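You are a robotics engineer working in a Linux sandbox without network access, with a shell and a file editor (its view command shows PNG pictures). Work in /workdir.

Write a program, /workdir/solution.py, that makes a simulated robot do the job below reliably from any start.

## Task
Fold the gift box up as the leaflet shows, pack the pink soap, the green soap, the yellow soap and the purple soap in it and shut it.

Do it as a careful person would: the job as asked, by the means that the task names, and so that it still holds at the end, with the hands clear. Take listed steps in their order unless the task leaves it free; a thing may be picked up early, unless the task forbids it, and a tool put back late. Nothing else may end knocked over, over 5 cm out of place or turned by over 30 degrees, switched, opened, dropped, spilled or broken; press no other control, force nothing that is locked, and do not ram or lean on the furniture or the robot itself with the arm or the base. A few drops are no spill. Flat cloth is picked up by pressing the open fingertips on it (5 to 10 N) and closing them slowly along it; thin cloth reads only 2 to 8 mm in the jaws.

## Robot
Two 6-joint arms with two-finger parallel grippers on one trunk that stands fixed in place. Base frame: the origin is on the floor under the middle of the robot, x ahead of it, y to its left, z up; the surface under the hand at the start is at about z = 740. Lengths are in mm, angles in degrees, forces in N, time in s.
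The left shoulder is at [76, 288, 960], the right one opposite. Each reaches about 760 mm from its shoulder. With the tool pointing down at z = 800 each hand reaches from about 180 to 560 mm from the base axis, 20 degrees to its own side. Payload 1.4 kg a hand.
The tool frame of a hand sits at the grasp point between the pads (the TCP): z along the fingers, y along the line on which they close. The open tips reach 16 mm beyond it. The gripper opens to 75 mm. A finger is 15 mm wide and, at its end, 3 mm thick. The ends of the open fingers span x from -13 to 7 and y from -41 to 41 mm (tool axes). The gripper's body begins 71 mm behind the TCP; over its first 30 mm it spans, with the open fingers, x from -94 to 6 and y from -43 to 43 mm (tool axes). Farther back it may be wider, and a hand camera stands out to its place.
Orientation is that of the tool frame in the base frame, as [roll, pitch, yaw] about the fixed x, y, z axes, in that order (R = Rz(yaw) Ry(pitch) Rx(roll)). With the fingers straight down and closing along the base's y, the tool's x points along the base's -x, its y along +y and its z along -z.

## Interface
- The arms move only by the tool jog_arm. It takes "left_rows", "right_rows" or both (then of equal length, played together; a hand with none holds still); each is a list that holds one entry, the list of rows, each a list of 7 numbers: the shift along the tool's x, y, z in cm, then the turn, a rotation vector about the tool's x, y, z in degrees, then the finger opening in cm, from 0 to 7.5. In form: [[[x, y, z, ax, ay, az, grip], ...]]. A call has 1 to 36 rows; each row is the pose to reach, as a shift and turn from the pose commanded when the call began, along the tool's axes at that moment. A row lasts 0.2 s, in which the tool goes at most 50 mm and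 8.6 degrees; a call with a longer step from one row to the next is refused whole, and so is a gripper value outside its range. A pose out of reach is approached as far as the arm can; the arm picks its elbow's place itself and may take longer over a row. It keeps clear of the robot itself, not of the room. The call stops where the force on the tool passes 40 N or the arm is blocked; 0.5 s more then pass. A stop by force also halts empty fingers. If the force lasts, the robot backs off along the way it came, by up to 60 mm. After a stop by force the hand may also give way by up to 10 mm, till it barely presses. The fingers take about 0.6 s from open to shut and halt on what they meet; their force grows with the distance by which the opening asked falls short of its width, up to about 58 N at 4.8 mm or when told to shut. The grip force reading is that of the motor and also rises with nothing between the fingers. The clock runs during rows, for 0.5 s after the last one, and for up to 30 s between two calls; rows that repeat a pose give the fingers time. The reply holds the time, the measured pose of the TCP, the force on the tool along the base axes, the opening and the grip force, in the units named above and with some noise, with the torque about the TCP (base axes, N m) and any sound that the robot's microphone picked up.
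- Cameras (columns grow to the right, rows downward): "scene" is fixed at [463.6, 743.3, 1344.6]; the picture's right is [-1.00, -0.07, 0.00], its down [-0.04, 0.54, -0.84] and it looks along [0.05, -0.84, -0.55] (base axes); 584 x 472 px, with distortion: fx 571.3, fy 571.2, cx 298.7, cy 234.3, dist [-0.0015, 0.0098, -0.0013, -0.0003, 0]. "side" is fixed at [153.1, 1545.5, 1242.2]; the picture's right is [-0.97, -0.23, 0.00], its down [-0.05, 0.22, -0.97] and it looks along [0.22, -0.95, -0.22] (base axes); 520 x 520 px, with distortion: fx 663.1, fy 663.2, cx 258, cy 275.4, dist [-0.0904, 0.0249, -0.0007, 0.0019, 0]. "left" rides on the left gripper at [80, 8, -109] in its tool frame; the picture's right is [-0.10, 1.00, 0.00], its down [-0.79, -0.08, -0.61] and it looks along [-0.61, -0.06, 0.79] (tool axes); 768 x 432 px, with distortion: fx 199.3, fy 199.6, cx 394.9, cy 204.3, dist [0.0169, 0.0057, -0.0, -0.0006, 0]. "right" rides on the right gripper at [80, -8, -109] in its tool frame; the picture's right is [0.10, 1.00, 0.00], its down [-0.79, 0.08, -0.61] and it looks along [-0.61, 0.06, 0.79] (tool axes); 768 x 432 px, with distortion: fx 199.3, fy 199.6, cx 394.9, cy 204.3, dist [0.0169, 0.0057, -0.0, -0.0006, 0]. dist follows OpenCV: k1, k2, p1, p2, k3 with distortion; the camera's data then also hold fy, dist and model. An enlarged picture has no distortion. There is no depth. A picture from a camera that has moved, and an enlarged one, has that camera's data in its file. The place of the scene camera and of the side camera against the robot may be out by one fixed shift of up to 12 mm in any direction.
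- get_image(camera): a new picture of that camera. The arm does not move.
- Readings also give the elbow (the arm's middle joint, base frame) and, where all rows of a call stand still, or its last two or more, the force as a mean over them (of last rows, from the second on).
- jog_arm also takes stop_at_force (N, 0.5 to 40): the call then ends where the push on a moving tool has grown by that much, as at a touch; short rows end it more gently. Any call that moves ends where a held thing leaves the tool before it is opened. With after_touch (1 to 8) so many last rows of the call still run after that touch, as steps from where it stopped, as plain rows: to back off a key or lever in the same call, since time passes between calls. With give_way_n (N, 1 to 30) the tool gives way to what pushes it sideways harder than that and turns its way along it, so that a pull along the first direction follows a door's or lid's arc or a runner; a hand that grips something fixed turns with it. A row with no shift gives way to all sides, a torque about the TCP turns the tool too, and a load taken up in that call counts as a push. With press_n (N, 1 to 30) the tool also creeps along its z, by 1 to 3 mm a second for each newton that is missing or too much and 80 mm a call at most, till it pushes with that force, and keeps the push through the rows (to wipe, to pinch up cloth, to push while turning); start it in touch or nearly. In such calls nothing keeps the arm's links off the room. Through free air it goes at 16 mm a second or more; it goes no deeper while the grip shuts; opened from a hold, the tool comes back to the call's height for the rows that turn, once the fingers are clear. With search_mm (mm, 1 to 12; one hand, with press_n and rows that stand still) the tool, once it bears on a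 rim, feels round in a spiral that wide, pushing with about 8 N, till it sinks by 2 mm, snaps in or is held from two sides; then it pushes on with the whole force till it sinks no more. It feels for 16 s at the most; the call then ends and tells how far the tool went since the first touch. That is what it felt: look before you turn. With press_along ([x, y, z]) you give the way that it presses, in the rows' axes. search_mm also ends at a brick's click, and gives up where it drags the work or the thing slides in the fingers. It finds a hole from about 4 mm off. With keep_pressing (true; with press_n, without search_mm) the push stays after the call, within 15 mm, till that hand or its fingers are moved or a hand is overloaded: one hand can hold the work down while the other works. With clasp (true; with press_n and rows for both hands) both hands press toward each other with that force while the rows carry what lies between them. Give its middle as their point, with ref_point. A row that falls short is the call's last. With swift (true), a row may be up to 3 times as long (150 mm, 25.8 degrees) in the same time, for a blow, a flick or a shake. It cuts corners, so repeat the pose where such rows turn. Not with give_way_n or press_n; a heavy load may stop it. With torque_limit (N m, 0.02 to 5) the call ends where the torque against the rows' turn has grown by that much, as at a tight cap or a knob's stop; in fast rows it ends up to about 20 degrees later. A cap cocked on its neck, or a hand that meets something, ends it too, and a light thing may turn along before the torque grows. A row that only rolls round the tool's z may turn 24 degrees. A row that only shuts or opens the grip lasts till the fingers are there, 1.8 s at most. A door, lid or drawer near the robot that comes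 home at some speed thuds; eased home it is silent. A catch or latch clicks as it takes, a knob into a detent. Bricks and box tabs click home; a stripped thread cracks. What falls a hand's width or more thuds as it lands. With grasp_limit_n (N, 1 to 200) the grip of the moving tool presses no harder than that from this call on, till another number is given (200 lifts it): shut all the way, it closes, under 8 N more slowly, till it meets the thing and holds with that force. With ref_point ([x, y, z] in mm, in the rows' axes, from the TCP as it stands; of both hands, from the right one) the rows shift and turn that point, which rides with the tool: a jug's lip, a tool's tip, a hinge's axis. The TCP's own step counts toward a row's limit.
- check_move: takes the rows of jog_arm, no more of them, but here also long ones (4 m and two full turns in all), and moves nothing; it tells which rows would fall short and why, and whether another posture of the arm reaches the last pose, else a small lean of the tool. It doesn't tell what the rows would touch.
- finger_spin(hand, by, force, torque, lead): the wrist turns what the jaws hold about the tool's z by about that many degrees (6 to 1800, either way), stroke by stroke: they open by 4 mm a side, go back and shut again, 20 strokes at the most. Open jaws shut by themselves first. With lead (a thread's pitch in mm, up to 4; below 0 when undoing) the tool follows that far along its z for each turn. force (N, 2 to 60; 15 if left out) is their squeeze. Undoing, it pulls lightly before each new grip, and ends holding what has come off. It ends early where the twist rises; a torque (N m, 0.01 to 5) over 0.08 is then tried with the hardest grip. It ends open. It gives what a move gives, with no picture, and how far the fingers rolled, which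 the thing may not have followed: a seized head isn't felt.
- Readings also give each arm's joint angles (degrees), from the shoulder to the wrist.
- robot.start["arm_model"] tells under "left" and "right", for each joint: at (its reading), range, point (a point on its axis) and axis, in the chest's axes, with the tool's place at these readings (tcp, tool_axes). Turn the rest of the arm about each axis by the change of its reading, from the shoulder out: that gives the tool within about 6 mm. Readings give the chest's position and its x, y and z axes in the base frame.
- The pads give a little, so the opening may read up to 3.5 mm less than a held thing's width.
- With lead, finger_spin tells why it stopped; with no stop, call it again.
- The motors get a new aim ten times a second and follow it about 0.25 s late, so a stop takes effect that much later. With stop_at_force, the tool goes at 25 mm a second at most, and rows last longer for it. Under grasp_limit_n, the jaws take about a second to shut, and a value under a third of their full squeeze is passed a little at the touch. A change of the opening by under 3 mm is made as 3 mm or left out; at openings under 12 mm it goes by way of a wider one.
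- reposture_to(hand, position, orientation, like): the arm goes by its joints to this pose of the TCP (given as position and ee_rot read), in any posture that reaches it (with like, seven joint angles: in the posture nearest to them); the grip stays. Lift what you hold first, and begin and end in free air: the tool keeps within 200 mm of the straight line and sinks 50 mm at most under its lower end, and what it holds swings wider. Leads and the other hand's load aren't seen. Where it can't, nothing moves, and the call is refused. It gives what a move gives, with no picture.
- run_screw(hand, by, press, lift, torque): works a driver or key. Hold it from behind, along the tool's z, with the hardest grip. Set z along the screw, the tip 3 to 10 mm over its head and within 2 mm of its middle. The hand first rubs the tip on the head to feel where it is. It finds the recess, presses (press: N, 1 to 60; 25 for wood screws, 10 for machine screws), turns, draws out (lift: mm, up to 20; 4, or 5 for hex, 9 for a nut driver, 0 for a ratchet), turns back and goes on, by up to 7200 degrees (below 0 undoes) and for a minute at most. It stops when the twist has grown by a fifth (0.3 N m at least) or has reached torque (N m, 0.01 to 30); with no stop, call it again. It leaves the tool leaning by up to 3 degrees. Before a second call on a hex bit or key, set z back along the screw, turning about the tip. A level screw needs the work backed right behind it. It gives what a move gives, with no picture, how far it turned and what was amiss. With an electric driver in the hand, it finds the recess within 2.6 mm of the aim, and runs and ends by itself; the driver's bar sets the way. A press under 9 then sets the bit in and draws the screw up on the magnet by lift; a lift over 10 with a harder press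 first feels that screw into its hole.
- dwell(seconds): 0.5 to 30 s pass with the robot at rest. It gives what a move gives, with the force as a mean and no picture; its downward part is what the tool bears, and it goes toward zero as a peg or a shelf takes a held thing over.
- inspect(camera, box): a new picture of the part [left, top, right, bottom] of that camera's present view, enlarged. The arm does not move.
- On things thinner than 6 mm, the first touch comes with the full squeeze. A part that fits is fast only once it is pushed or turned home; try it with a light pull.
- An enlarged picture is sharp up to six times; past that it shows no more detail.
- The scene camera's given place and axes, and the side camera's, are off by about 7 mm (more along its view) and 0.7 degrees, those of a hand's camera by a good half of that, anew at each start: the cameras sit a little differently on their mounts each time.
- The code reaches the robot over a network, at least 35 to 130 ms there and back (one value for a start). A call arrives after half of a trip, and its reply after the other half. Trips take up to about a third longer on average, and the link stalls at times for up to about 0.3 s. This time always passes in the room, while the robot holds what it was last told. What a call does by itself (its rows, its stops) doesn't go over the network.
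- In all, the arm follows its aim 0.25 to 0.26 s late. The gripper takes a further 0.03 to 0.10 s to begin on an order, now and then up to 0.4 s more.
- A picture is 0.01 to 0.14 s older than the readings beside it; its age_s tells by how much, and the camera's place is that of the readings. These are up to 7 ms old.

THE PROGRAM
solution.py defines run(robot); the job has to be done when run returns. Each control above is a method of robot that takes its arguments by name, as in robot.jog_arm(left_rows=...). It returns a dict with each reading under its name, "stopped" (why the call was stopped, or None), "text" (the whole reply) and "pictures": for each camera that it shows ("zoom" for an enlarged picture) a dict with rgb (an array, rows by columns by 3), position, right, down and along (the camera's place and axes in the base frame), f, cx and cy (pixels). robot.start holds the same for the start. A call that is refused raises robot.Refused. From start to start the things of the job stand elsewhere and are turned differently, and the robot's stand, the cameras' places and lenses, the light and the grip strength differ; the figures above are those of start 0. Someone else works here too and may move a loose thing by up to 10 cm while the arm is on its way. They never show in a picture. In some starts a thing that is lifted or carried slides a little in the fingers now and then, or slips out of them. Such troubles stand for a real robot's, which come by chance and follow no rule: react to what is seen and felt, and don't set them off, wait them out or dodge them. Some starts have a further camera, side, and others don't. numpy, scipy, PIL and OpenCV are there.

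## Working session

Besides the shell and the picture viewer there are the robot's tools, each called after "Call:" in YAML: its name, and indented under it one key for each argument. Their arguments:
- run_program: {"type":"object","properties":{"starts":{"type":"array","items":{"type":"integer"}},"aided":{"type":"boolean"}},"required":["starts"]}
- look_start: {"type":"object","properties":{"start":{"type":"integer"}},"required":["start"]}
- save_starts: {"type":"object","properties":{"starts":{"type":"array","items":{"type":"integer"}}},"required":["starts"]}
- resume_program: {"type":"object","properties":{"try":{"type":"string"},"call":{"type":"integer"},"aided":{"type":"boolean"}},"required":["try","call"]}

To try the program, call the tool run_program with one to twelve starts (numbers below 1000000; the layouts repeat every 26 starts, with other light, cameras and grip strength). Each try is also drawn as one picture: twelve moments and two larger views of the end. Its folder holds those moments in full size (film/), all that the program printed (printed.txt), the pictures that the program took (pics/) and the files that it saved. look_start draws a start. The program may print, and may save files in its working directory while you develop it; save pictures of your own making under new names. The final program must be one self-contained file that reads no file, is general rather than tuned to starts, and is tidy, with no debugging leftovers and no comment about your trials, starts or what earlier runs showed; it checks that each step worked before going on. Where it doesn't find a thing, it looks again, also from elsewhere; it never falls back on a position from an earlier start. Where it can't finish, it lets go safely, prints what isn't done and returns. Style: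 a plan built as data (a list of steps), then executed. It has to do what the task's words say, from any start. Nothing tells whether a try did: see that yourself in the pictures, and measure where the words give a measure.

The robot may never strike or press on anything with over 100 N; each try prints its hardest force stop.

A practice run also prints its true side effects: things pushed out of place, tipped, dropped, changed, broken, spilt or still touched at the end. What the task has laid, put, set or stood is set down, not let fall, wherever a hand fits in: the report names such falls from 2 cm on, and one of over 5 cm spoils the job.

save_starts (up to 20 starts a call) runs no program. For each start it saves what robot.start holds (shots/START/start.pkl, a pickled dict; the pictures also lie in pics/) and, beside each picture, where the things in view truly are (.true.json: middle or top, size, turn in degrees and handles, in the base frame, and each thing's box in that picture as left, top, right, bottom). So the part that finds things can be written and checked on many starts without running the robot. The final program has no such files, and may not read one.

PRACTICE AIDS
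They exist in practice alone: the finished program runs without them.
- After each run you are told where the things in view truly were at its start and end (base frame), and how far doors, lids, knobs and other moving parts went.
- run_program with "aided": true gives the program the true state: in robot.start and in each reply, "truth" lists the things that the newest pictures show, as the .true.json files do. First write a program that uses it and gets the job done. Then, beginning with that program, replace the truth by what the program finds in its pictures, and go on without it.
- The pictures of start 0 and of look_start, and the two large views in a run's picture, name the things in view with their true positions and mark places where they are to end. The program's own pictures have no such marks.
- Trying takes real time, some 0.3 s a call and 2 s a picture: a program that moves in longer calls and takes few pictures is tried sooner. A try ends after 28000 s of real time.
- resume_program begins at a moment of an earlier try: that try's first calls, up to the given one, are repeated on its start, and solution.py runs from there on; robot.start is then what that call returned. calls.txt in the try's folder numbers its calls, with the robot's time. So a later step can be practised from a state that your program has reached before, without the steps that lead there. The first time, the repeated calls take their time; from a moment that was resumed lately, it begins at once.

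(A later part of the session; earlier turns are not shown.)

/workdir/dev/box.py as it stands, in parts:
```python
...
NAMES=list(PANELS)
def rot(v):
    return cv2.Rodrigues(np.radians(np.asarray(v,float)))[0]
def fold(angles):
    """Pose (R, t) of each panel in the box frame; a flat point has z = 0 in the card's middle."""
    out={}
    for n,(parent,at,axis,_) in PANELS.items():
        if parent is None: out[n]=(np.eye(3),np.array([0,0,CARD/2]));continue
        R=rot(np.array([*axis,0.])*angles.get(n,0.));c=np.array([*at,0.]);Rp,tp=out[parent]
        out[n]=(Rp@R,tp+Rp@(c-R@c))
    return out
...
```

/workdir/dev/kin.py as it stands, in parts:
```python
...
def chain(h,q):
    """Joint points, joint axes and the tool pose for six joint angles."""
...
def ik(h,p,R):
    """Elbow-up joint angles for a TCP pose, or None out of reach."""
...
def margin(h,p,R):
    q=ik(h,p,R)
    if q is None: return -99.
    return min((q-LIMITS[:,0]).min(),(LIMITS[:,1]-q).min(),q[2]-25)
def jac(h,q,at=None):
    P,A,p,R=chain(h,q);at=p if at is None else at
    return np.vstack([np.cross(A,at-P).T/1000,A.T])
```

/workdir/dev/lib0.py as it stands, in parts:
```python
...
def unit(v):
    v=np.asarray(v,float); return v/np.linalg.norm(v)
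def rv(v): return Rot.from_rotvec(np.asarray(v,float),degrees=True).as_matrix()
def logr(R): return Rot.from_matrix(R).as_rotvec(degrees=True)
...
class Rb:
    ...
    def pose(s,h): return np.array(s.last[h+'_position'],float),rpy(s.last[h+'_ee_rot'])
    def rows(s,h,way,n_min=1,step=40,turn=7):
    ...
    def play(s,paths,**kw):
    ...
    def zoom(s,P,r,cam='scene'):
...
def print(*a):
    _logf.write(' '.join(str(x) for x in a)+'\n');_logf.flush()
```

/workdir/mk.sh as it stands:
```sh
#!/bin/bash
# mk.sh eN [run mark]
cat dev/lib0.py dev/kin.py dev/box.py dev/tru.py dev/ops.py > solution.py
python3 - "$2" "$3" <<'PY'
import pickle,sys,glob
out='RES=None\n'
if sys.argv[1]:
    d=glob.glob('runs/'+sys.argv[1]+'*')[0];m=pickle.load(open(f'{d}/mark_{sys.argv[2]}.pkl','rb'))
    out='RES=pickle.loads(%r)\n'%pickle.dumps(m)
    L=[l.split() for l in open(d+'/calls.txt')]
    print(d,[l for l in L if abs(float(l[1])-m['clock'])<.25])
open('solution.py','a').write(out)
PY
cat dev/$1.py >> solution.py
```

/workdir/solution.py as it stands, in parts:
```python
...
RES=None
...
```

View /workdir/start0/pics/000_scene.png

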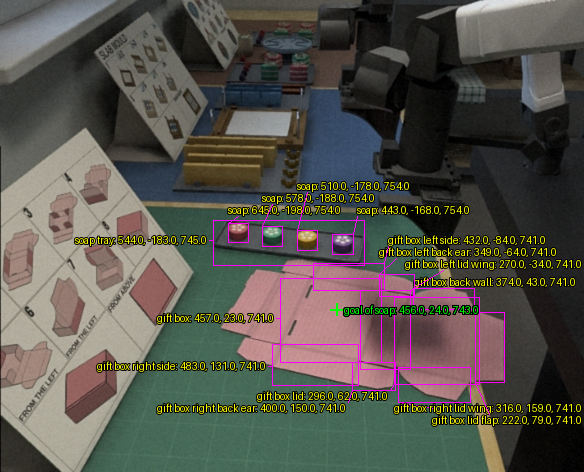

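```bash
cd /workdir; ls runs runs/023_start22 runs/023_start22/film; cat runs/023_start22/log.txt; cat runs/022*/log.txt; cat dev/e5.py; cat shots/22/pics/000_scene.true.json | head -c 5000
```

```text
runs:
003_start11
004_start22
005_start22
006_start22
007_start22
008_start22
009_start22
010_start22
011_start22
012_start22
013_start22
014_start22
015_start22
015_start9
016_start22
017_start22
018_start22
019_start22
020_start22
021_start22
022_start22
023_start22

runs/023_start22:
calls.txt
film
film.png
hist.pkl
log.txt
pics
printed.txt
solution.py

runs/023_start22/film:
00_0s.png
01_0s.png
02_15s.png
03_22s.png
04_34s.png
05_42s.png
06_53s.png
07_59s.png
08_73s.png
09_81s.png
10_93s.png
11_97s.png
   flips {1: 43, -1: -53}
   settle [1.2] [0.0, 0.0, 0.0, 0.0, 0.0, 0.0]
in l at [-97.9, -0.2, 3.2] lag [6.9, 0.0, -2.3] [-0.2, -1.0, -0.0] g 75.0 |  | [401. 130.] -90.0 0
squeeze l at [-98.4, -0.1, -1.7] lag [0.6, -0.1, -40.9] [0.8, 0.9, -0.2] g 74.0 |  | [401. 130.] -90.0 0
leaned l at [-96.2, 0.1, 10.9] lag [0.8, -1.2, -40.6] [0.5, -0.3, 0.5] g 62.4 | side-=10 | [402. 129.] -90.0 0
off l at [-99.6, -1.4, 54.5] lag [0.3, 1.3, 3.5] [0.0, -0.2, 0.3] g 75.0 | side-=10 | [402. 128.] -90.0 0
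   flips {1: 30, -1: -53}
   settle [2.7, 1.6] [-0.24, 0.43, -0.4, 0.28, -0.22, 0.0]
in l at [-97.6, -0.7, 3.7] lag [4.2, 0.5, -2.8] [-0.1, -0.8, 0.2] g 75.0 | side-=10 | [402. 125.] -90.0 0
squeeze l at [-99.2, -0.5, -1.1] lag [1.0, 0.3, -31.5] [0.6, 1.0, 0.0] g 73.2 | side-=10 | [402. 124.] -90.0 0
leaned l at [-91.4, 0.7, 16.6] lag [4.5, -1.8, -31.6] [0.9, -2.0, 1.9] g 48.2 | side-=11 | [403. 121.] -90.0 0
off l at [-98.4, 0.2, 55.8] lag [0.3, 0.6, 2.2] [0.3, -0.5, 0.1] g 74.8 | side-=11 | [402. 121.] -90.0 0
   flips {1: 29, -1: -51}
   settle [2.1, 0.7] [-0.12, 0.51, -0.4, 0.0, -0.16, -0.16]
in l at [-96.6, -1.5, 3.5] lag [5.3, 0.4, -2.6] [-0.3, -0.9, 0.2] g 74.8 | side-=11 | [403. 120.] -90.0 0
squeeze l at [-99.0, -1.2, -1.2] lag [0.8, 1.0, -31.4] [0.8, 0.9, -0.1] g 72.8 | side-=11 | [403. 119.] -90.0 0
leaned l at [-85.7, 1.0, 8.1] lag [0.9, -2.1, -23.3] [0.4, -1.5, 1.7] g 18.6 | side-=11 | [404. 118.] -90.0 0
off l at [-97.7, 0.9, 56.6] lag [-0.6, -0.1, 1.4] [0.4, -0.1, 0.1] g 74.4 | side-=11 | [403. 118.] -90.0 0
   flips {1: 28, -1: -51}
   settle [3.1, 1.4] [0.12, 0.36, 0.4, -0.54, -0.16, 0.0]
in l at [-97.1, -1.4, 3.0] lag [6.7, 0.2, -2.1] [0.1, -0.9, 0.1] g 74.4 | side-=11 | [404. 118.] -90.0 0
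squeeze l at [-99.1, -1.0, -1.0] lag [1.0, 0.8, -31.7] [1.0, 0.7, -0.1] g 72.8 | side-=11 | [404. 117.] -90.0 0
leaned l at [-93.8, 0.5, 16.7] lag [6.1, -1.5, -31.9] [0.8, -2.4, 2.0] g 48.4 | side-=13 | [405. 113.] -90.0 0
off l at [-98.9, -1.2, 56.2] lag [-0.3, 2.0, 1.9] [0.4, -0.4, -0.2] g 75.0 | side-=13 | [404. 112.] -90.0 0
   flips {1: 27, -1: -50}
   settle [3.3, 2.0] [0.12, -0.36, 0.44, 0.28, -0.16, 0.0]
in l at [-96.5, 1.4, 3.4] lag [3.5, 0.1, -2.5] [-0.2, -0.7, 0.2] g 75.0 | side-=13 | [404. 109.] -89.0 0
squeeze l at [-98.2, 2.2, -1.2] lag [0.4, -2.3, -31.4] [0.3, 1.0, 0.2] g 73.4 | side-=13 | [404. 108.] -89.0 0
leaned l at [-92.6, 1.1, 16.8] lag [5.1, -3.7, -32.5] [0.2, -2.4, 2.1] g 49.0 | side-=16 | [405. 103.] -90.0 0
off l at [-97.1, 1.4, 56.6] lag [-0.5, 1.1, 1.4] [0.5, -0.3, -0.1] g 74.8 | side-=16 | [404. 103.] -89.0 0
hold r tip [410.6  76.1 743.6] cmd [401.9  62.4 705. ] F [-3.1 -4.5 10. ] gap 0.0 ls=14.4 ([407.0, 119.0, 741.0], -89.0, 0)
low l tip [403.1 263.3 740.8] cmd [401.9 262.5 740. ] F [-0.2  0.7  0.9] gap 0.0 ls=14.4 ([407.0, 119.0, 741.0], -89.0, 0)
under l tip [405.5 251.  740.5] cmd [401.9 227.5 741. ] F [1.1 9.9 4. ] gap 0.0 ls=14.2 ([407.0, 119.0, 741.0], -89.0, 0)
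in 45 0.5 l tip [405.6 246.6 753.4] cmd [401.9 218.7 760.5] F [-0.2  8.   0.9] gap 0.0 ls=29.8 ([407.0, 119.0, 741.0], -89.0, 0)
     back l tip [401.7 255.9 747.1] cmd [401.9 252.5 750. ] F [-0.4  0.   0.2] gap 0.0 ls=17.0 ([407.0, 119.0, 741.0], -89.0, 0)
in 60 0.5 l tip [404.5 245.1 757.2] cmd [401.9 212.8 766.6] F [0.3 8.6 1.1] gap 0.0 ls=30.9 ([408.0, 117.0, 741.0], -89.0, 0)
     back l tip [401.1 255.3 747.8] cmd [401.9 252.5 750. ] F [-2.8 -0.6  1. ] gap 0.0 ls=15.0 ([408.0, 117.0, 741.0], -89.0, 0)
in 60 10 l tip [403.1 246.5 757.9] cmd [401.9 212.8 766.6] F [-0.1  9.9  1. ] gap 0.0 ls=27.3 ([409.0, 116.0, 741.0], -89.0, 0)
     back l tip [400.9 255.6 746.3] cmd [401.9 252.5 750. ] F [-4.3 -0.8  1.9] gap 0.0 ls=12.0 ([409.0, 116.0, 741.0], -89.0, 0)
in 75 0.5 l tip [402.3 245.4 760.9] cmd [401.9 205.6 771. ] F [ 0.8 10.7  2.5] gap 0.0 ls=30.0 ([409.0, 116.0, 741.0], -89.0, 0)
     back l tip [400.6 255.8 748.1] cmd [401.9 252.5 750. ] F [0.3 0.2 0.1] gap 0.0 ls=12.8 ([409.0, 116.0, 741.0], -90.0, 0)
in 90 0.5 l tip [403.  238.  765.3] cmd [401.9 197.5 773.4] F [ 0.9 10.   2.6] gap 0.0 ls=34.8 ([411.0, 111.0, 741.0], -89.0, 0)
     back l tip [400.8 255.8 747.5] cmd [401.9 252.5 750. ] F [-0.2  0.   0.7] gap 0.0 ls=12.1 ([411.0, 111.0, 741.0], -89.0, 0)
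in 90 20 l tip [403.9 236.9 766.9] cmd [401.9 197.5 773.4] F [ 1.4 10.2  3.1] gap 0.0 ls=36.9 ([411.0, 110.0, 741.0], -89.0, 0)
     back l tip [401.6 255.4 748.8] cmd [401.9 252.5 750. ] F [-1.6 -1.6  1.3] gap 0.0 ls=13.7 ([411.0, 110.0, 741.0], -89.0, 0)
in 105 0.5 l tip [404.9 235.4 767.5] cmd [401.9 189.1 773.6] F [ 1.7 10.8  3.9] gap 0.0 ls=37.9 ([411.0, 110.0, 741.0], -89.0, 0)
     back l tip [401.1 255.4 748.9] cmd [401.9 252.5 750. ] F [-1.8 -1.1 -0.2] gap 0.0 ls=15.3 ([411.0, 110.0, 741.0], -89.0, 0)
in 120 0.5 l tip [404.  233.2 770. ] cmd [401.9 180.9 771.6] F [ 1.  12.8  4.9] gap 0.0 ls=41.4 ([411.0, 110.0, 741.0], -89.0, 0)
     back l tip [401.4 254.4 748.7] cmd [401.9 252.5 750. ] F [-1.5 -0.8  0.8] gap 0.0 ls=32.4 ([411.0, 110.0, 741.0], -89.0, 0)
in 135 0.5 l tip [402.2 196.  765.1] cmd [401.9 173.5 767.6] F [-1.1  5.2  0.5] gap 0.0 ls=99.2 ([411.0, 110.0, 741.0], -89.0, 0)
     back l tip [400.8 253.7 749.1] cmd [401.9 252.5 750. ] F [-1.5 -0.1  0.6] gap 0.0 ls=55.7 ([411.0, 111.0, 741.0], -89.0, 0)
in 150 0.5 l tip [402.7 186.6 763.3] cmd [401.9 167.4 761.8] F [-1.1  4.   2.1] gap 0.0 ls=121.2 ([411.0, 111.0, 741.0], -89.0, 0)
     back l tip [401.4 253.7 748.4] cmd [401.9 252.5 750. ] F [-0.2 -0.5  0.5] gap 0.0 ls=68.9 ([411.0, 111.0, 741.0], -89.0, 0)
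in 150 20 l tip [402.7 182.1 762.7] cmd [401.9 167.4 761.8] F [-1.4  4.   1.2] gap 0.0 ls=132.1 ([411.0, 111.0, 741.0], -89.0, 0)
     back l tip [400.2 251.5 748.9] cmd [401.9 252.5 750. ] F [-2.2 -0.9  0.9] gap 0.0 ls=78.3 ([411.0, 111.0, 741.0], -89.0, 0)
wait l tip [401.1 252.  749.1] cmd [401.9 252.5 750. ] F [-0.2 -0.3  0.5] gap 0.0 ls=78.3 ([411.0, 113.0, 741.0], -89.0, 0)
def run(robot):
    b=Rt(robot);h='left'
    b.cmd=RES
    robot.get_image(camera='scene');b.last=robot.dwell(seconds=0.5)
    def lean(a): return frame([0,np.sin(np.radians(a)),-np.cos(np.radians(a))],[-1,0,0])
    def geo():
        c,yaw,_=boxpose(b.last['truth']);return c[0],c[1]+86.5
    x,y=geo()
    b.to(h,[x,y+75,790],lean(-35),0)
    b.to('right',[x,y-130,790],lean(35),0);b.to('right',[x,y-130,705],step=10);b.st('hold')
    b.to(h,[x,y+70,740],step=10);b.st('low',h)
    b.to(h,[x,y+35,741],step=10);b.st('under',h)
    for a,t in [(45,.5),(60,.5),(60,10),(75,.5),(90,.5),(90,20),(105,.5),(120,.5),(135,.5),(150,.5),(150,20)]:
        A=np.radians(a);r=32;P=[[x,y+r*np.cos(u)+5*np.sin(u),741.4+r*np.sin(u)-5*np.cos(u)] for u in np.linspace(np.radians(20),A,6)]
        b.to(h,[(p,lean(-35+min(30,max(0,k*a/6-60)*.4))) for k,p in enumerate(P)],step=10);b.last=robot.dwell(seconds=t);b.st(f'in {a} {t}',h)
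        b.to(h,[(p,lean(-35)) for p in P[::-1]]+[[x,y+60,750]],step=10);b.st('     back',h)
    b.last=robot.dwell(seconds=30);b.st('wait',h)
    robot.get_image(camera='scene')
{"time_s": 0.0, "things": [{"name": "gift box", "centre": [401.0, 130.0, 741.0], "size": [173.0, 123.0, 3.0], "yaw": -90.0, "tilt": 0, "foot_top_z": [740.0, 743.0], "box": [202, 199, 313, 285]}, {"name": "soap", "centre": [421.0, -88.0, 754.0], "size": [38.0, 38.0, 20.0], "yaw": 79.0, "tilt": 0, "foot_top_z": [744.0, 764.0], "box": [168, 306, 193, 333]}, {"name": "gift box inside", "top": [403.0, 130.0, 743.0], "size": [146.0, 86.0], "yaw": -90.0}, {"name": "soap", "centre": [488.0, -101.0, 754.0], "size": [38.0, 38.0, 20.0], "yaw": 119.0, "tilt": 0, "foot_top_z": [744.0, 764.0], "box": [192, 333, 218, 361]}, {"name": "soap", "centre": [554.0, -113.0, 754.0], "size": [38.0, 38.0, 20.0], "yaw": 159.0, "tilt": 0, "foot_top_z": [744.0, 764.0], "box": [218, 364, 245, 392]}, {"name": "soap", "centre": [621.0, -126.0, 754.0], "size": [38.0, 38.0, 20.0], "yaw": -161.0, "tilt": 0, "foot_top_z": [744.0, 764.0], "box": [246, 396, 274, 427]}, {"name": "gift box front wall", "centre": [316.0, 130.0, 741.0], "moves": "turns", "axis": [0.0, 1.0, 0.0], "pivot": [340.0, 130.0, 741.0], "now": -0.0, "shut_open": [90.0, 0.0], "box": [183, 188, 263, 252]}, {"name": "gift box left front ear", "centre": [314.0, 241.0, 741.0], "handles": [[291.0, 231.0, 741.0]], "moves": "turns", "axis": [0.0, 1.0, 0.0], "pivot": [343.0, 241.0, 741.0], "now": -0.0, "shut_open": [90.0, 0.0], "box": [243, 178, 278, 199]}, {"name": "gift box left side", "centre": [402.0, 241.0, 741.0], "moves": "turns", "axis": [1.0, 0.0, 0.0], "pivot": [401.0, 217.0, 741.0], "now": -0.0, "shut_open": [90.0, 0.0], "box": [264, 187, 326, 226]}, {"name": "gift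 box wall top", "centre": [288.0, 130.0, 741.0], "moves": "turns", "axis": [0.0, 1.0, 0.0], "pivot": [292.0, 130.0, 741.0], "now": -0.0, "shut_open": [90.0, 0.0], "box": [182, 188, 244, 238]}, {"name": "gift box inner wall", "centre": [261.0, 130.0, 741.0], "handles": [[246.0, 130.0, 741.0]], "moves": "turns", "axis": [0.0, 1.0, 0.0], "pivot": [285.0, 130.0, 741.0], "now": -0.0, "shut_open": [90.0, 0.0], "box": [167, 180, 241, 237]}, {"name": "gift box back wall", "centre": [487.0, 130.0, 741.0], "moves": "turns", "axis": [0.0, -1.0, 0.0], "pivot": [463.0, 130.0, 741.0], "now": -0.0, "shut_open": [90.0, 0.0], "box": [254, 227, 334, 299]}, {"name": "gift box left back ear", "centre": [487.0, 240.0, 741.0], "handles": [[507.0, 231.0, 741.0]], "moves": "turns", "axis": [0.0, -1.0, 0.0], "pivot": [460.0, 241.0, 741.0], "now": 0.0, "shut_open": [90.0, 0.0], "box": [313, 212, 345, 238]}, {"name": "gift box right front ear", "centre": [314.0, 20.0, 741.0], "handles": [[291.0, 24.0, 741.0]], "moves": "turns", "axis": [0.0, 1.0, 0.0], "pivot": [343.0, 19.0, 741.0], "now": -0.0, "shut_open": [90.0, 0.0], "box": [167, 238, 202, 268]}, {"name": "gift box right side", "centre": [401.0, 19.0, 741.0], "moves": "turns", "axis": [-1.0, 0.0, 0.0], "pivot": [401.0, 44.0, 741.0], "now": -0.0, "shut_open": [90.0, 0.0], "box": [185, 252, 252, 302]}, {"name": "soap tray", "centre": [521.0, -107.0, 745.0], "size": [90.0, 280.0, 11.0], "yaw": -101.0, "tilt": 0, "foot_top_z": [740.0, 751.0], "box": [146, 293, 300, 453]}]}
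```

```bash
cd /workdir; cut -c1-170 runs/021*/log.txt; tail -25 runs/021*/solution.py; cut -c1-170 runs/020*/log.txt | head -60
```

```text
   settle [1.8, 1.2, 1.2, 2.2, 1.2] [-0.12, -0.52, 0.58, -0.39, -0.24, -0.16]
down l tip [402.4 200.9 744.9] cmd [400.8 200.5 738. ] F [-1.7 -0.3  6. ] gap 75.0  ([401.0, 130.0, 741.0], -90.0, 0)
in l tip [402.3 196.3 742.5] cmd [400.8 184.6 738. ] F [-3.1  3.5  3.5] gap 75.0  ([401.0, 129.0, 742.0], -90.0, 0)
press l tip [402.7 196.6 738.6] cmd [400.8 189.6 687. ] F [-0.7  6.8 28.4] gap 74.4  ([401.0, 129.0, 741.0], -90.0, 0)
squeeze l tip [402.5 194.4 738.5] cmd [400.8 189.6 687. ] F [-0.2  4.7 28.5] gap 67.8  ([401.0, 130.0, 741.0], -90.0, 0)
lean 6 l tip [402.7 196.2 739. ] cmd [400.8 189.6 687. ] F [-2.7  4.9 27.2] gap 67.2 ls=11.5 ([401.0, 130.0, 741.0], -90.0, 0)
lean 12 l tip [402.3 196.7 739.1] cmd [400.9 189.6 687. ] F [-0.7  1.9 23.1] gap 64.0 ls=21.4 ([401.0, 130.0, 741.0], -90.0, 0)
lean 18 l tip [401.7 196.8 735.6] cmd [400.9 189.6 687. ] F [-4.5  0.7 23.8] gap 46.2 ls=8.7 ([402.0, 130.0, 741.0], -90.0, 0)
lean 24 l tip [402.2 194.9 731.8] cmd [400.9 189.6 687.1] F [-1.  -3.2 20.4] gap 32.0 ls=8.7 ([402.0, 131.0, 741.0], -90.0, 0)
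open l tip [403.1 211.5 741. ] cmd [400.9 189.6 687.1] F [ 2.1  0.8 22.1] gap 74.0 ls=8.7 ([402.0, 132.0, 741.0], -90.0, 0)
off l tip [401.2 190.6 787.8] cmd [400.8 189.6 790. ] F [ 0.9 -1.5 -0.9] gap 75.0 ls=8.7 ([401.0, 129.0, 742.0], -90.0, 0)
   settle [1.5, 1.7, 2.6, 1.9, 1.3] [-0.29, 0.36, -0.54, 0.28, -0.16, -0.16]
down l tip [402.3 199.1 744.9] cmd [400.8 199.5 738. ] F [-1.1 -0.3  5.9] gap 75.0 ls=8.7 ([401.0, 129.0, 742.0], -90.0, 0)
in l tip [401.2 192.8 742.5] cmd [400.8 183.6 738. ] F [-4.8  3.1  4.9] gap 75.0 ls=8.7 ([401.0, 129.0, 742.0], -90.0, 0)
press l tip [401.2 193.1 738.5] cmd [400.8 189.  687. ] F [-5.1  5.4 27.7] gap 74.8 ls=8.7 ([401.0, 129.0, 741.0], -90.0, 0)
squeeze l tip [401.4 192.2 738.7] cmd [400.8 189.  687. ] F [-1.8  4.6 27.8] gap 71.0 ls=8.7 ([402.0, 130.0, 741.0], -90.0, 0)
lean 6 l tip [401.3 192.8 738.9] cmd [400.8 189.  687. ] F [-5.1  4.7 27. ] gap 70.0 ls=20.1 ([402.0, 129.0, 741.0], -90.0, 0)
lean 12 l tip [401.1 194.  738.6] cmd [400.9 189.  687. ] F [-4.3  5.  25.2] gap 65.2 ls=30.0 ([402.0, 129.0, 741.0], -90.0, 0)
lean 18 l tip [401.4 200.1 735.2] cmd [400.9 189.  687. ] F [ 1.2  0.9 21.6] gap 45.2 ls=31.4 ([402.0, 125.0, 741.0], -90.0, 0)
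lean 24 l tip [401.  200.7 733.6] cmd [400.9 189.  687.1] F [-3.6  1.7 21.6] gap 44.8 ls=37.5 ([402.0, 125.0, 741.0], -90.0, 0)
open l tip [401.6 212.8 740.2] cmd [400.9 189.  687.1] F [-1.3  1.6 21.5] gap 73.6 ls=14.9 ([402.0, 125.0, 741.0], -90.0, 0)
off l tip [401.6 187.5 790. ] cmd [400.8 189.  790. ] F [ 2.7 -0.3  0.4] gap 74.8 ls=14.9 ([402.0, 122.0, 742.0], -90.0, 0)
   settle [2.8, 4.2, 3.2, 1.4, 0.6] [0.12, 0.36, -0.4, 0.28, -0.16, -0.16]
down l tip [404.  192.1 744.8] cmd [401.8 192.5 738. ] F [-0.6  0.8  6.1] gap 74.8 ls=14.9 ([402.0, 122.0, 742.0], -90.0, 0)
in l tip [402.9 183.6 742.8] cmd [401.8 176.6 738. ] F [-1.4  1.7  2.9] gap 74.8 ls=14.9 ([402.0, 121.0, 742.0], -90.0, 0)
press l tip [402.8 184.1 738.6] cmd [401.8 179.9 687. ] F [-4.   5.7 28.1] gap 74.4 ls=14.9 ([402.0, 121.0, 741.0], -90.0, 0)
squeeze l tip [405.5 188.8 738.9] cmd [401.8 179.9 687. ] F [-2.2  5.6 28.6] gap 43.8 ls=18.7 ([403.0, 115.0, 741.0], -90.0, 0)
lean 6 l tip [405.4 202.  739.3] cmd [401.9 180.  687. ] F [-1.2  5.2 26.4] gap 43.0 ls=30.0 ([403.0, 115.0, 741.0], -90.0, 0)
open l tip [405.9 214.8 742.2] cmd [401.9 180.  687. ] F [-1.7  9.3 27.4] gap 74.0 ls=14.4 ([403.0, 114.0, 741.0], -90.0, 0)
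off l tip [400.8 181.2 787.3] cmd [401.9 180.  790. ] F [ 2.4 -0.1 -1.6] gap 75.0 ls=14.4 ([402.0, 106.0, 742.0], -89.0, 0)
        b.to(h,[x,y-16,765],lean(-4),gap,**k);b.settle(h)
        b.to(h,[x,y-16,738],step=10,**k);b.st('down',h)
        b.to(h,[x,y-32,738],step=10,**k);b.st('in',h)
        x,y=geo();d=gap-48*np.cos(np.radians(b.ang('left side')))
        b.to(h,[x,y-d,742-press],lean(-1),step=10,**k);b.st('press',h)
        b.to(h,[x,y-d,742-press],g=0,grasp_limit_n=sq,**k);b.st('squeeze',h)
        k=dict(at=(0,-b.last['left_finger_gap']/2,16))
        for a in (6,12,18,24,30,36):
            b.to(h,[x,y-d,742-press],lean(a),**k);b.st(f'lean {a}',h)
            if b.last['left_finger_gap']<45: break
        b.to(h,[x,y-d,742-press],g=75,grasp_limit_n=200,**k);b.st('open',h)
        b.to(h,[x,y-d,790],lean(0),**k);b.st('off',h)
        if b.ang('left side')>25: break
    else: return
    b.last=robot.dwell(seconds=10);b.st('wait',h)
    x,y=geo()
    b.to(h,[x,y+22,750],step=15);b.st('down',h)
    b.to(h,[x,y+30,720],step=15);b.st('down',h)
    for g in (55,40,25,12,0):
        b.to(h,[x,y-6+g/2 if g>15 else y,720 if g>20 else 752],g=g,step=5,grasp_limit_n=15);b.st(f'close {g}',h)
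    for a in (0,10,20,30,40,50):
        b.to(h,[x,y,741.4],lean(a),g=0,at=(0,0,16+11),grasp_limit_n=15);b.st(f'lean {a}',h)
        b.to(h,[x,y,741.4],lean(a/2),g=50,at=(0,0,16+11));b.st(f'     open',h)
    robot.get_image(camera='scene')
    b.last=robot.dwell(seconds=20);b.st('wait',h)
   settle [np.float64(6.7), np.float64(2.2), np.float64(5.3), np.float64(3.5), np.float64(2.2)] [-0.57, 0.36, -0.4, 0.65, 0.64, -1.24]
   settle [np.float64(6.6), np.float64(5.0), np.float64(3.5), np.float64(3.3), np.float64(2.0)] [-0.52, 0.44, 0.4, -0.28, 0.53, -0.71]
down l tip [407.6 195.7 742.8] cmd [403.8 200.6 736. ] F [-0.3  0.5  1.3] gap 71.6 ls=5.5 ([404.0, 126.0, 742.0], -90.0, 0)
in l tip [408.6 183.8 742.7] cmd [403.8 186.6 736. ] F [-0.1  0.2  0.8] gap 71.6 ls=5.5 ([404.0, 119.0, 742.0], -90.0, 0)
press l tip [408.9 182.5 740.7] cmd [403.8 181.6 712. ] F [-3.9  4.  13.6] gap 71.6 ls=5.5 ([405.0, 119.0, 741.0], -90.0, 0)
squeeze l tip [409.  182.6 740.7] cmd [403.8 181.6 712. ] F [-1.3  4.3 13.3] gap 70.0 ls=6.5 ([404.0, 119.0, 741.0], -90.0, 0)
lean 8 l tip [408.9 183.3 741. ] cmd [403.8 181.6 712. ] F [-2.7  3.8 13.2] gap 69.2 ls=15.8 ([404.0, 119.0, 741.0], -90.0, 0)
lean 16 l tip [410.  179.2 738.6] cmd [403.9 181.6 712. ] F [-4.7  2.1 11.4] gap 49.2 ls=5.7 ([405.0, 116.0, 741.0], -90.0, 0)
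lean 24 l tip [410.7 176.4 733.8] cmd [403.9 181.6 712.1] F [-4.2  1.8  8.7] gap 30.0 ls=5.7 ([405.0, 119.0, 741.0], -90.0, 0)
open l tip [408.4 188.4 744.4] cmd [403.9 181.6 735.1] F [-1.2  1.3  3.4] gap 74.8 ls=5.7 ([404.0, 116.0, 741.0], -90.0, 0)
off l tip [407.2 176.4 790.4] cmd [403.9 181.6 790. ] F [ 5.2 -1.6 -2.5] gap 75.0 ls=5.7 ([404.0, 115.0, 742.0], -90.0, 0)
```

```bash
cd /workdir
cat > dev/mo.py <<'E'
OFF={'left':np.array([-0.25,1.14,-1.4,3.04,1.57,2.09]),'right':np.array([-0.18,0.18,-0.5,2.33,1.21,0.01])}
FLEX=np.array([0,0,-.1,.7,.6,0]);GIVE=np.array([.05,.05,.05,.7,.6,.5])
STIFF=np.radians([60,55,75,20,11,20])
BAND=np.array([.15,.45,.5,.35,.2,.2])
ZFIX={'left':0.,'right':3.}
UP=np.array([0,0,1.]);TIP=np.array([0,0,16.]);ZERO=np.zeros(3)
TN={'front wall':'front','wall top':'top','inner wall':'inner','back wall':'back','lid':'lid','lid flap':'flap','right side':'side+','left side':'side-','right front ear':'fear+','left front ear':'fear-','right back ear':'bear+','left back ear':'bear-','right lid wing':'wing+','left lid wing':'wing-'}
def grav(h,q):
    P,A,p,R=chain(h,q)
    ms=[(1,(P[1]+P[2])/2,1.2),(2,(P[2]+P[3])/2,0.95),(3,P[3]*.3+P[4]*.7,0.45),(5,p+R@[-44,0,-110],0.9)]
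    return np.array([sum(m*9.81*(np.cross(c-P[j],[0,0,-1])@A[j])/1000 for k,c,m in ms if k>=j) for j in range(6)])
def cs(a): return np.cos(np.radians(a)),np.sin(np.radians(a))
class Wp:
    """tool point `at` (tool axes) at place p, axes R, gap g, pushing with force F and torque T"""
    def __init__(s,p,R,g,at=TIP,F=ZERO,T=ZERO): s.p=np.array(p,float);s.R=R;s.g=g;s.at=np.array(at,float);s.F=np.array(F,float);s.T=np.array(T,float)
    @property
    def tcp(s): return s.p-s.R@s.at
    def but(s,**k): return Wp(**{**s.__dict__,**k})
    def moved(s,c,B,flip=1):
        f=np.array([flip,flip,1.]);return Wp(c+B@s.p,B@s.R*f,s.g,s.at*f,B@s.F,B@s.T)
    def toward(s,o,t):
        m=lambda a,b:a+(b-a)*t;p0=s.tcp+s.R@o.at
        return Wp(m(p0,o.p),s.R@rv(logr(s.R.T@o.R)*t),o.g,o.at,m(s.F,o.F),m(s.T,o.T))
def axes(z,y):
    z=unit(z);y=np.asarray(y,float);y=unit(y-z*(y@z));return np.stack([np.cross(y,z),y,z],1)
class Dev(Rb):
    def __init__(s,robot):
        Rb.__init__(s,robot);s.A={n:0. for n in NAMES};s.flip={'left':1,'right':1}
        s.aim={h:Wp(*s.true(h),s.grip[h],ZERO) for h in s.cmd};s.way={h:np.zeros(6) for h in s.cmd}
        if RES: s.__dict__.update({k:v for k,v in RES.items() if k!='aim'});s.aim={h:Wp(**d) for h,d in RES['aim'].items()}
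        s.look()
    def mark(s,name):
        print('== MARK',name,s.last['clock']);pickle.dump(dict(cmd=s.cmd,A=s.A,grip=s.grip,clock=s.last['clock'],flip=s.flip,way=s.way,aim={h:w.__dict__ for h,w in s.aim.items()}),open(f'mark_{name}.pkl','wb'))
    def load(s,h,w):
        q=ik(h,w.tcp,w.R);return jac(h,q,w.p).T@np.r_[w.F,w.T]
    def true(s,h):
        q=ik(h,*s.pose(h));tau=s.load(h,s.aim[h]) if hasattr(s,'aim') else 0
        p,R=chain(h,q+OFF[h]+FLEX*grav(h,q)-GIVE*tau)[2:];return p+R[:,2]*ZFIX[h],R
    def joints(s,h,w):
        q=ik(h,w.tcp-w.R[:,2]*ZFIX[h],w.R)
        if q is None or margin(h,w.tcp,w.R)<-3: print('UNREACHABLE',h,w.tcp,q);raise SystemExit
        return q-OFF[h]-FLEX*grav(h,q),s.load(h,w)
    def plan(s,h,way,step,turn):
        out=[];a=s.aim[h];q0,_=s.joints(h,a)
        for w in way:
            n=max(1,int(np.ceil(max(np.linalg.norm(w.p-a.tcp-a.R@w.at)/step,np.linalg.norm(logr(a.R.T@w.R))/turn,np.linalg.norm(w.F-a.F)/7))))
            for k in range(1,n+1):
                q,tau=s.joints(h,a.toward(w,k/n));d=q-q0;q0=q
                s.way[h]=np.where(abs(d)>.03,np.sign(d),s.way[h])
                out.append((*chain(h,q+tau*(1/STIFF+GIVE)+BAND*.8*s.way[h])[2:],w.g))
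            a=w
        s.aim[h]=a;return s.rows(h,out,step=45,turn=8)
    def send(s,ways,step=12,turn=5,**kw):
        s.play({h:s.plan(h,w,step,turn) for h,w in ways.items()},**kw);s.upd()
        if s.last['stopped']:
            for h in ways: s.aim[h]=s.aim[h].but(F=ZERO,T=ZERO);s.aim[h]=Wp(*s.true(h),s.grip[h],ZERO)
    def W(s,h,way,flip=None): return [w.moved(s.c,s.B,flip or s.flip[h]) for w in way]
    def run(s,h,way,**kw): s.send({h:s.W(h,way)},**kw)
    def pick(s,h,way):
        sc={f:min(margin(h,w.tcp,w.R) for w in s.W(h,way,f)) for f in(1,-1)};s.flip[h]=max(sc,key=sc.get)
        if max(sc.values())<10: print('   flips',{k:round(float(v)) for k,v in sc.items()})
    def travel(s,h,w,high=110,world=False):
        if not world: w=s.W(h,[w])[0]
        a=s.aim[h].but(F=ZERO,T=ZERO);z=max(a.p[2],w.p[2],740+high)
        a=a.but(p=np.r_[a.p[:2],z]);b=w.but(p=np.r_[w.p[:2],z])
        while ik(h,a.tcp,a.R) is None: a.p[2]-=5
        while ik(h,b.tcp,b.R) is None: b.p[2]-=5
        q0,q1=ik(h,a.tcp,a.R),ik(h,b.tcp,b.R)
        s.send({h:[a]+[Wp(*chain(h,q0+(q1-q0)*k/6)[2:],w.g,ZERO) for k in range(1,7)]+[w]},step=35,turn=7)
    def look(s,cam='scene'):
        s.r.get_image(camera=cam);s.last=s.r.dwell(seconds=.5);s.upd()
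    def snap(s,p=(0,0,20),r=150,cam='scene'):
        s.zoom(s.c+s.B@np.array(p,float),r,cam)
    def upd(s):
        for t in s.last['truth']:
            n=t['name'][9:]
            if n in TN: s.A[TN[n]]=t['now']
            if t['name']=='gift box': s.c=np.array([*t['centre'][:2],740.]);s.B=rot([0,0,t['yaw']]);s.tilt=t['tilt'];s.yaw=t['yaw']
    def st(s,tag,h='left',only=None):
        p,R=s.true(h);w=s.aim[h];f=lambda v:'[%.0f %.0f %.0f]'%tuple(s.B.T@v)
        print(tag,h[0],'at',f(p+R@w.at-s.c),'lag',f(w.p-p-R@w.at),f(logr(w.R@R.T)),'F',f(-np.array(s.last[h+'_ft_force'])),'g',s.last[h+'_finger_gap'],'|',' '.join('%s=%.0f'%(n,a) for n,a in s.A.items() if (n in only if only else abs(a)>2.5)),'|','%.0f %.0f %.0f'%(*s.c[:2],s.yaw),s.tilt or '')
E
cat > dev/prim.py <<'E'
def lean(pt,out,a,g,side=0,P=0,cmd=None):
    """hand closing along `out`, top leaning inward by a; pt is the inner (side=-1), outer (+1) or middle fingertip"""
    c,s=cs(a);out=np.asarray(out,float);return Wp(pt,axes(out*s-UP*c,out*c+UP*s),g if cmd is None else cmd,(0,side*g/2,16),-UP*P)
def pinch(b,h,panel,pt,out,L,S,P,end,fine=0):
    out=np.array(out,float);pt=np.array(pt,float);a0=b.A[panel];e=L*cs(a0)[0]+1.4*cs(a0)[1];z=L*cs(a0)[1];g=75
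    a1=-2.5 if z<5 else 1
    way=[lean(pt+out*(e+7)+UP*(z+15),out,a1-2,g,1)]
    b.pick(h,way+[lean(pt,out,end,g,-1)]);b.travel(h,way[0])
    b.run(h,[lean(pt+out*(e+7)+UP*2,out,a1-2,g,1),lean(pt+out*(e+6)-UP*3,out,a1-2,g,1),lean(pt+out*(e-5)-UP*2,out,a1-2,g,1)],step=8)
    if fine: b.st('in',h,[panel])
    A=pt+out*(e-g)+UP*2.8;d=g-e
    b.run(h,[lean(A,out,a1,g,-1,P)]);b.run(h,[lean(A,out,a1,g,-1,P,0)],grasp_limit_n=S);b.st('squeeze',h,[panel])
    w=[];th0=np.degrees(np.arctan2(z,g))
    for a in np.linspace(a1,end,int(end/4)+1)[1:]:
        th=np.radians(th0+a-a1);D=d*np.cos(th)+np.sqrt(L*L-(d*np.sin(th))**2);w.append(lean(A,out,a,np.sqrt(D*D-z*z),-1,P,0))
        if fine: b.run(h,w[-1:]);b.st(' lean %.0f %.0f'%(a,-2*w[-1].at[1]),h,[panel])
    if not fine: b.run(h,w,step=20,turn=6);b.st('leaned',h,[panel])
    b.run(h,[w[-1].but(F=-UP*3),lean(A+UP*8+out*4,out,end*.8,75,-1),lean(A+UP*60+out*4,out,0,75,-1)],grasp_limit_n=200,step=25);b.st('off',h,[panel])
def held(b,panel,uv,dz,g,back=0,shift=0,F=ZERO,**ang):
    R,t=fold({**b.A,**ang})[panel];z=R@[*dz,0];return Wp(t+R@[*uv,shift]-z*back,axes(z,R[:,2]),g,TIP,F)
E
sed -i 's#dev/tru.py dev/ops.py#dev/mo.py dev/prim.py#' mk.sh
cat > dev/e7.py <<'E'
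def run(robot):
    b=Dev(robot);h='left';n='side-';sg=-1
    for k,end in enumerate((22,32,32)):
        pinch(b,h,n,(sg*86.5,0,0),(sg,0,0),48.2,14,24,end,1)
    b.mark('up');b.look()
E
./mk.sh e7; cat tmp/pre.py
```

```text
exec(open('/workdir/dev/lib0.py').read().split('_logf=')[0])
for f in('kin','box','flatfit'): exec(open(f'/workdir/dev/{f}.py').read())
import sys;sys.path.insert(0,'/workdir')
from tools_m import montage
from PIL import Image
```

Call:
run_program:
  starts: [22]
  aided: true

```text
start 22: the program crashed; ended at 66 s after 36 calls; force stops 0; side effects: gift box left side is still touched; picture: runs/024_start22/film.png
truly, at the start (base frame, mm): gift box middle [401.0, 130.0, 741.0], turned -90.0 degrees; soap middle [421.0, -88.0, 754.0], turned 79.0 degrees; gift box inside top [403.0, 130.0, 743.0], turned -90.0 degrees; soap middle [488.0, -101.0, 754.0], turned 119.0 degrees; soap middle [554.0, -113.0, 754.0], turned 159.0 degrees; soap middle [621.0, -126.0, 754.0], turned -161.0 degrees; gift box front wall middle [316.0, 130.0, 741.0], turned to -0.0 degrees (shut 90.0, open 0.0); gift box left front ear middle [314.0, 241.0, 741.0], turned to -0.0 degrees (shut 90.0, open 0.0); gift box left side middle [402.0, 241.0, 741.0], turned to -0.0 degrees (shut 90.0, open 0.0); gift box wall top middle [288.0, 130.0, 741.0], turned to -0.0 degrees (shut 90.0, open 0.0); gift box inner wall middle [261.0, 130.0, 741.0], turned to -0.0 degrees (shut 90.0, open 0.0); gift box back wall middle [487.0, 130.0, 741.0], turned to -0.0 degrees (shut 90.0, open 0.0); gift box left back ear middle [487.0, 240.0, 741.0], turned to 0.0 degrees (shut 90.0, open 0.0); gift box right front ear middle [314.0, 20.0, 741.0],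 turned to -0.0 degrees (shut 90.0, open 0.0); gift box right side middle [401.0, 19.0, 741.0], turned to -0.0 degrees (shut 90.0, open 0.0); soap tray middle [521.0, -107.0, 745.0], turned -101.0 degrees
truly, at the end (base frame, mm): gift box middle [392.0, 131.0, 741.0], turned -94.0 degrees; soap middle [421.0, -88.0, 754.0], turned 79.0 degrees; gift box inside top [394.0, 131.0, 743.0], turned -94.0 degrees; soap middle [488.0, -101.0, 754.0], turned 119.0 degrees; soap middle [554.0, -113.0, 754.0], turned 159.0 degrees; soap middle [621.0, -126.0, 754.0], turned -161.0 degrees; gift box left side middle [397.0, 202.0, 760.0], turned to 130.5 degrees (shut 90.0, open 0.0); gift box left back ear middle [482.0, 197.0, 760.0], turned to -1.2 degrees (shut 90.0, open 0.0); gift box left front ear middle [310.0, 208.0, 760.0], turned to -1.2 degrees (shut 90.0, open 0.0); gift box back wall middle [478.0, 126.0, 741.0], turned to 0.0 degrees (shut 90.0, open 0.0); gift box front wall middle [307.0, 137.0, 742.0], turned to 0.1 degrees (shut 90.0, open 0.0); gift box wall top middle [280.0, 138.0, 742.0], turned to -0.0 degrees (shut 90.0, open 0.0); gift box inner wall middle [253.0, 140.0, 742.0], turned to -0.0 degrees (shut 90.0, open 0.0); gift box left lid wing middle [567.0, 220.0, 742.0], turned to 0.1 degrees (shut 90.0, open 0.0); gift box lid middle [558.0, 121.0, 742.0], turned to 0.0 degrees (shut 90.0, open 0.0); gift box right side middle [385.0, 21.0, 742.0], turned to 0.7 degrees (shut 90.0, open 0.0)
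truly, parts that move: gift box front wall turns from 90 (shut) to 0 (open) degrees: -0 at the start, -0 to 0.3 on the way, 0.1 at the end; gift box left front ear turns from 90 (shut) to 0 (open) degrees: -0 at the start, -8.7 to -0 on the way, -1.2 at the end; gift box left side turns from 90 (shut) to 0 (open) degrees: -0 at the start, -0 to 138.9 on the way, 130.5 at the end; gift box wall top turns from 90 (shut) to 0 (open) degrees: -0 at the start, -0 to -0 on the way, -0 at the end; gift box inner wall turns from 90 (shut) to 0 (open) degrees: -0 at the start, -0 to -0 on the way, -0 at the end; gift box back wall turns from 90 (shut) to 0 (open) degrees: -0 at the start, -0 to 0.1 on the way, 0 at the end; gift box left back ear turns from 90 (shut) to 0 (open) degrees: 0 at the start, -8.7 to 0 on the way, -1.2 at the end; gift box right front ear turns from 90 (shut) to 0 (open) degrees: -0 at the start, -0 to -0 on the way, -0 at the end
solution.py:306: RuntimeWarning: invalid value encountered in sqrt
  th=np.radians(th0+a-a1);D=d*np.cos(th)+np.sqrt(L*L-(d*np.sin(th))**2);w.append(lean(A,out,a,np.sqrt(D*D-z*z),-1,P,0))
Traceback (most recent call last):
  File "solution.py", line 316, in run
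    pinch(b,h,n,(sg*86.5,0,0),(sg,0,0),48.2,14,24,end,1)
    ~~~~~^^^^^^^^^^^^^^^^^^^^^^^^^^^^^^^^^^^^^^^^^^^^^^^
  File "solution.py", line 307, in pinch
    if fine: b.run(h,w[-1:]);b.st(' lean %.0f %.0f'%(a,-2*w[-1].at[1]),h,[panel])
             ~~~~~^^^^^^^^^^
  File "solution.py", line 268, in run
    def run(s,h,way,**kw): s.send({h:s.W(h,way)},**kw)
                           ~~~~~~^^^^^^^^^^^^^^^^^^^^^
  File "solution.py", line 264, in send
    s.play({h:s.plan(h,w,step,turn) for h,w in ways.items()},**kw);s.upd()
              ~~~~~~^^^^^^^^^^^^^^^
  File "solution.py", line 256, in plan
    n=max(1,int(np.ceil(max(np.linalg.norm(w.p-a.tcp-a.R@w.at)/step,np.linalg.norm(logr(a.R.T@w.R))/turn,np.linalg.norm(w.F-a.F)/7))))
            ~~~^^^^^^^^^^^^^^^^^^^^^^^^^^^^^^^^^^^^^^^^^^^^^^^^^^^^^^^^^^^^^^^^^^^^^^^^^^^^^^^^^^^^^^^^^^^^^^^^^^^^^^^^^^^^^^^^^^^^^^
ValueError: cannot convert float NaN to integer
```

```bash
cd /workdir; d=$(ls -d runs/* | tail -1); cat $d/log.txt
```

```text
in l at [-136 -3 0] lag [1 2 -2] [1 -0 0] F [1 2 -1] g 75.0 | side-=-0 | 402 124 -90 
squeeze l at [-61 -8 0] lag [1 8 3] [2 -0 0] F [1 -2 -30] g 74.0 | side-=-0 | 402 124 -90 
 lean 2 75 l at [-61 -8 1] lag [1 8 2] [2 0 0] F [4 -2 -30] g 74.0 | side-=6 | 402 124 -90 
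 lean 7 74 l at [-61 -8 1] lag [2 8 2] [3 1 0] F [2 -5 -30] g 73.4 | side-=13 | 402 124 -90 
 lean 12 74 l at [-62 -9 1] lag [2 9 2] [3 0 0] F [1 -1 -29] g 72.4 | side-=22 | 402 124 -90 
 lean 17 73 l at [-63 -9 1] lag [3 9 2] [3 -1 0] F [1 -2 -30] g 70.2 | side-=30 | 402 124 -90 
 lean 22 71 l at [-64 -10 1] lag [4 10 2] [3 -1 1] F [-1 -2 -29] g 66.0 | side-=38 | 402 124 -90 
off l at [-63 1 61] lag [-1 3 2] [0 0 0] F [-1 -2 0] g 75.0 | side-=14 | 400 124 -89 
in l at [-135 -2 2] lag [1 1 -4] [0 -0 0] F [1 1 -2] g 75.0 | side-=14 | 401 118 -89 
squeeze l at [-60 -6 1] lag [1 6 2] [2 0 0] F [0 -2 -29] g 74.4 | side-=15 | 401 118 -89 
 lean 5 74 l at [-61 -7 -0] lag [2 7 3] [3 0 -0] F [2 -0 -29] g 73.6 | side-=21 | 401 118 -89 
 lean 9 73 l at [-60 -7 0] lag [2 7 3] [3 -0 -0] F [1 -2 -30] g 72.4 | side-=29 | 401 118 -89 
 lean 13 72 l at [-61 -8 -0] lag [2 8 3] [3 -0 0] F [1 -0 -29] g 71.6 | side-=35 | 401 118 -89 
 lean 16 71 l at [-61 -7 1] lag [2 7 2] [3 -1 0] F [0 -1 -30] g 70.0 | side-=42 | 401 118 -89 
 lean 20 70 l at [-62 -8 1] lag [3 8 1] [3 -1 0] F [-1 -2 -28] g 66.6 | side-=48 | 401 118 -89 
 lean 24 68 l at [-68 -9 1] lag [8 9 2] [3 -2 0] F [-2 -3 -26] g 58.8 | side-=52 | 401 117 -89 
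 lean 28 67 l at [-73 -8 -0] lag [13 8 3] [3 -4 1] F [1 -1 -28] g 51.2 | side-=52 | 401 115 -89 
 lean 32 65 l at [-81 -9 -1] lag [19 9 4] [3 -5 1] F [2 -2 -24] g 44.2 | side-=50 | 401 112 -89 
off l at [-41 5 62] lag [0 0 1] [0 -0 0] F [-1 -3 0] g 75.0 | side-=63 | 392 134 -94 
in l at [-109 -1 2] lag [1 1 -4] [0 -0 0] F [1 2 -2] g 75.0 | side-=63 | 392 130 -94 
squeeze l at [-26 -5 1] lag [-8 4 2] [2 2 -0] F [-0 -1 -27] g 54.0 | side-=91 | 393 131 -94 
 lean 5 70 l at [-27 -6 1] lag [-7 6 2] [3 3 -0] F [0 -1 -29] g 53.8 | side-=94 | 393 131 -94 
 lean 9 64 l at [-29 -6 0] lag [-6 6 2] [3 2 -0] F [-1 -3 -29] g 50.6 | side-=117 | 393 131 -94 
 lean 13 59 l at [-30 -6 0] lag [-5 6 3] [3 1 -0] F [-3 -4 -29] g 44.8 | side-=135 | 393 131 -94 
 lean 16 52 l at [-36 -7 -0] lag [1 7 3] [2 -1 1] F [-2 -1 -24] g 36.0 | side-=137 | 393 131 -94 
 lean 20 44 l at [-44 -8 -1] lag [10 8 4] [3 -3 1] F [-2 -3 -25] g 25.6 | side-=139 | 393 131 -94 
 lean 24 35 l at [-56 -9 -1] lag [21 9 4] [3 -6 2] F [-1 -6 -24] g 15.6 | side-=139 | 393 131 -94 
 lean 28 24 l at [-70 -8 2] lag [36 9 1] [3 -9 2] F [3 -2 -24] g 4.2 | side-=130 | 392 131 -94 
```

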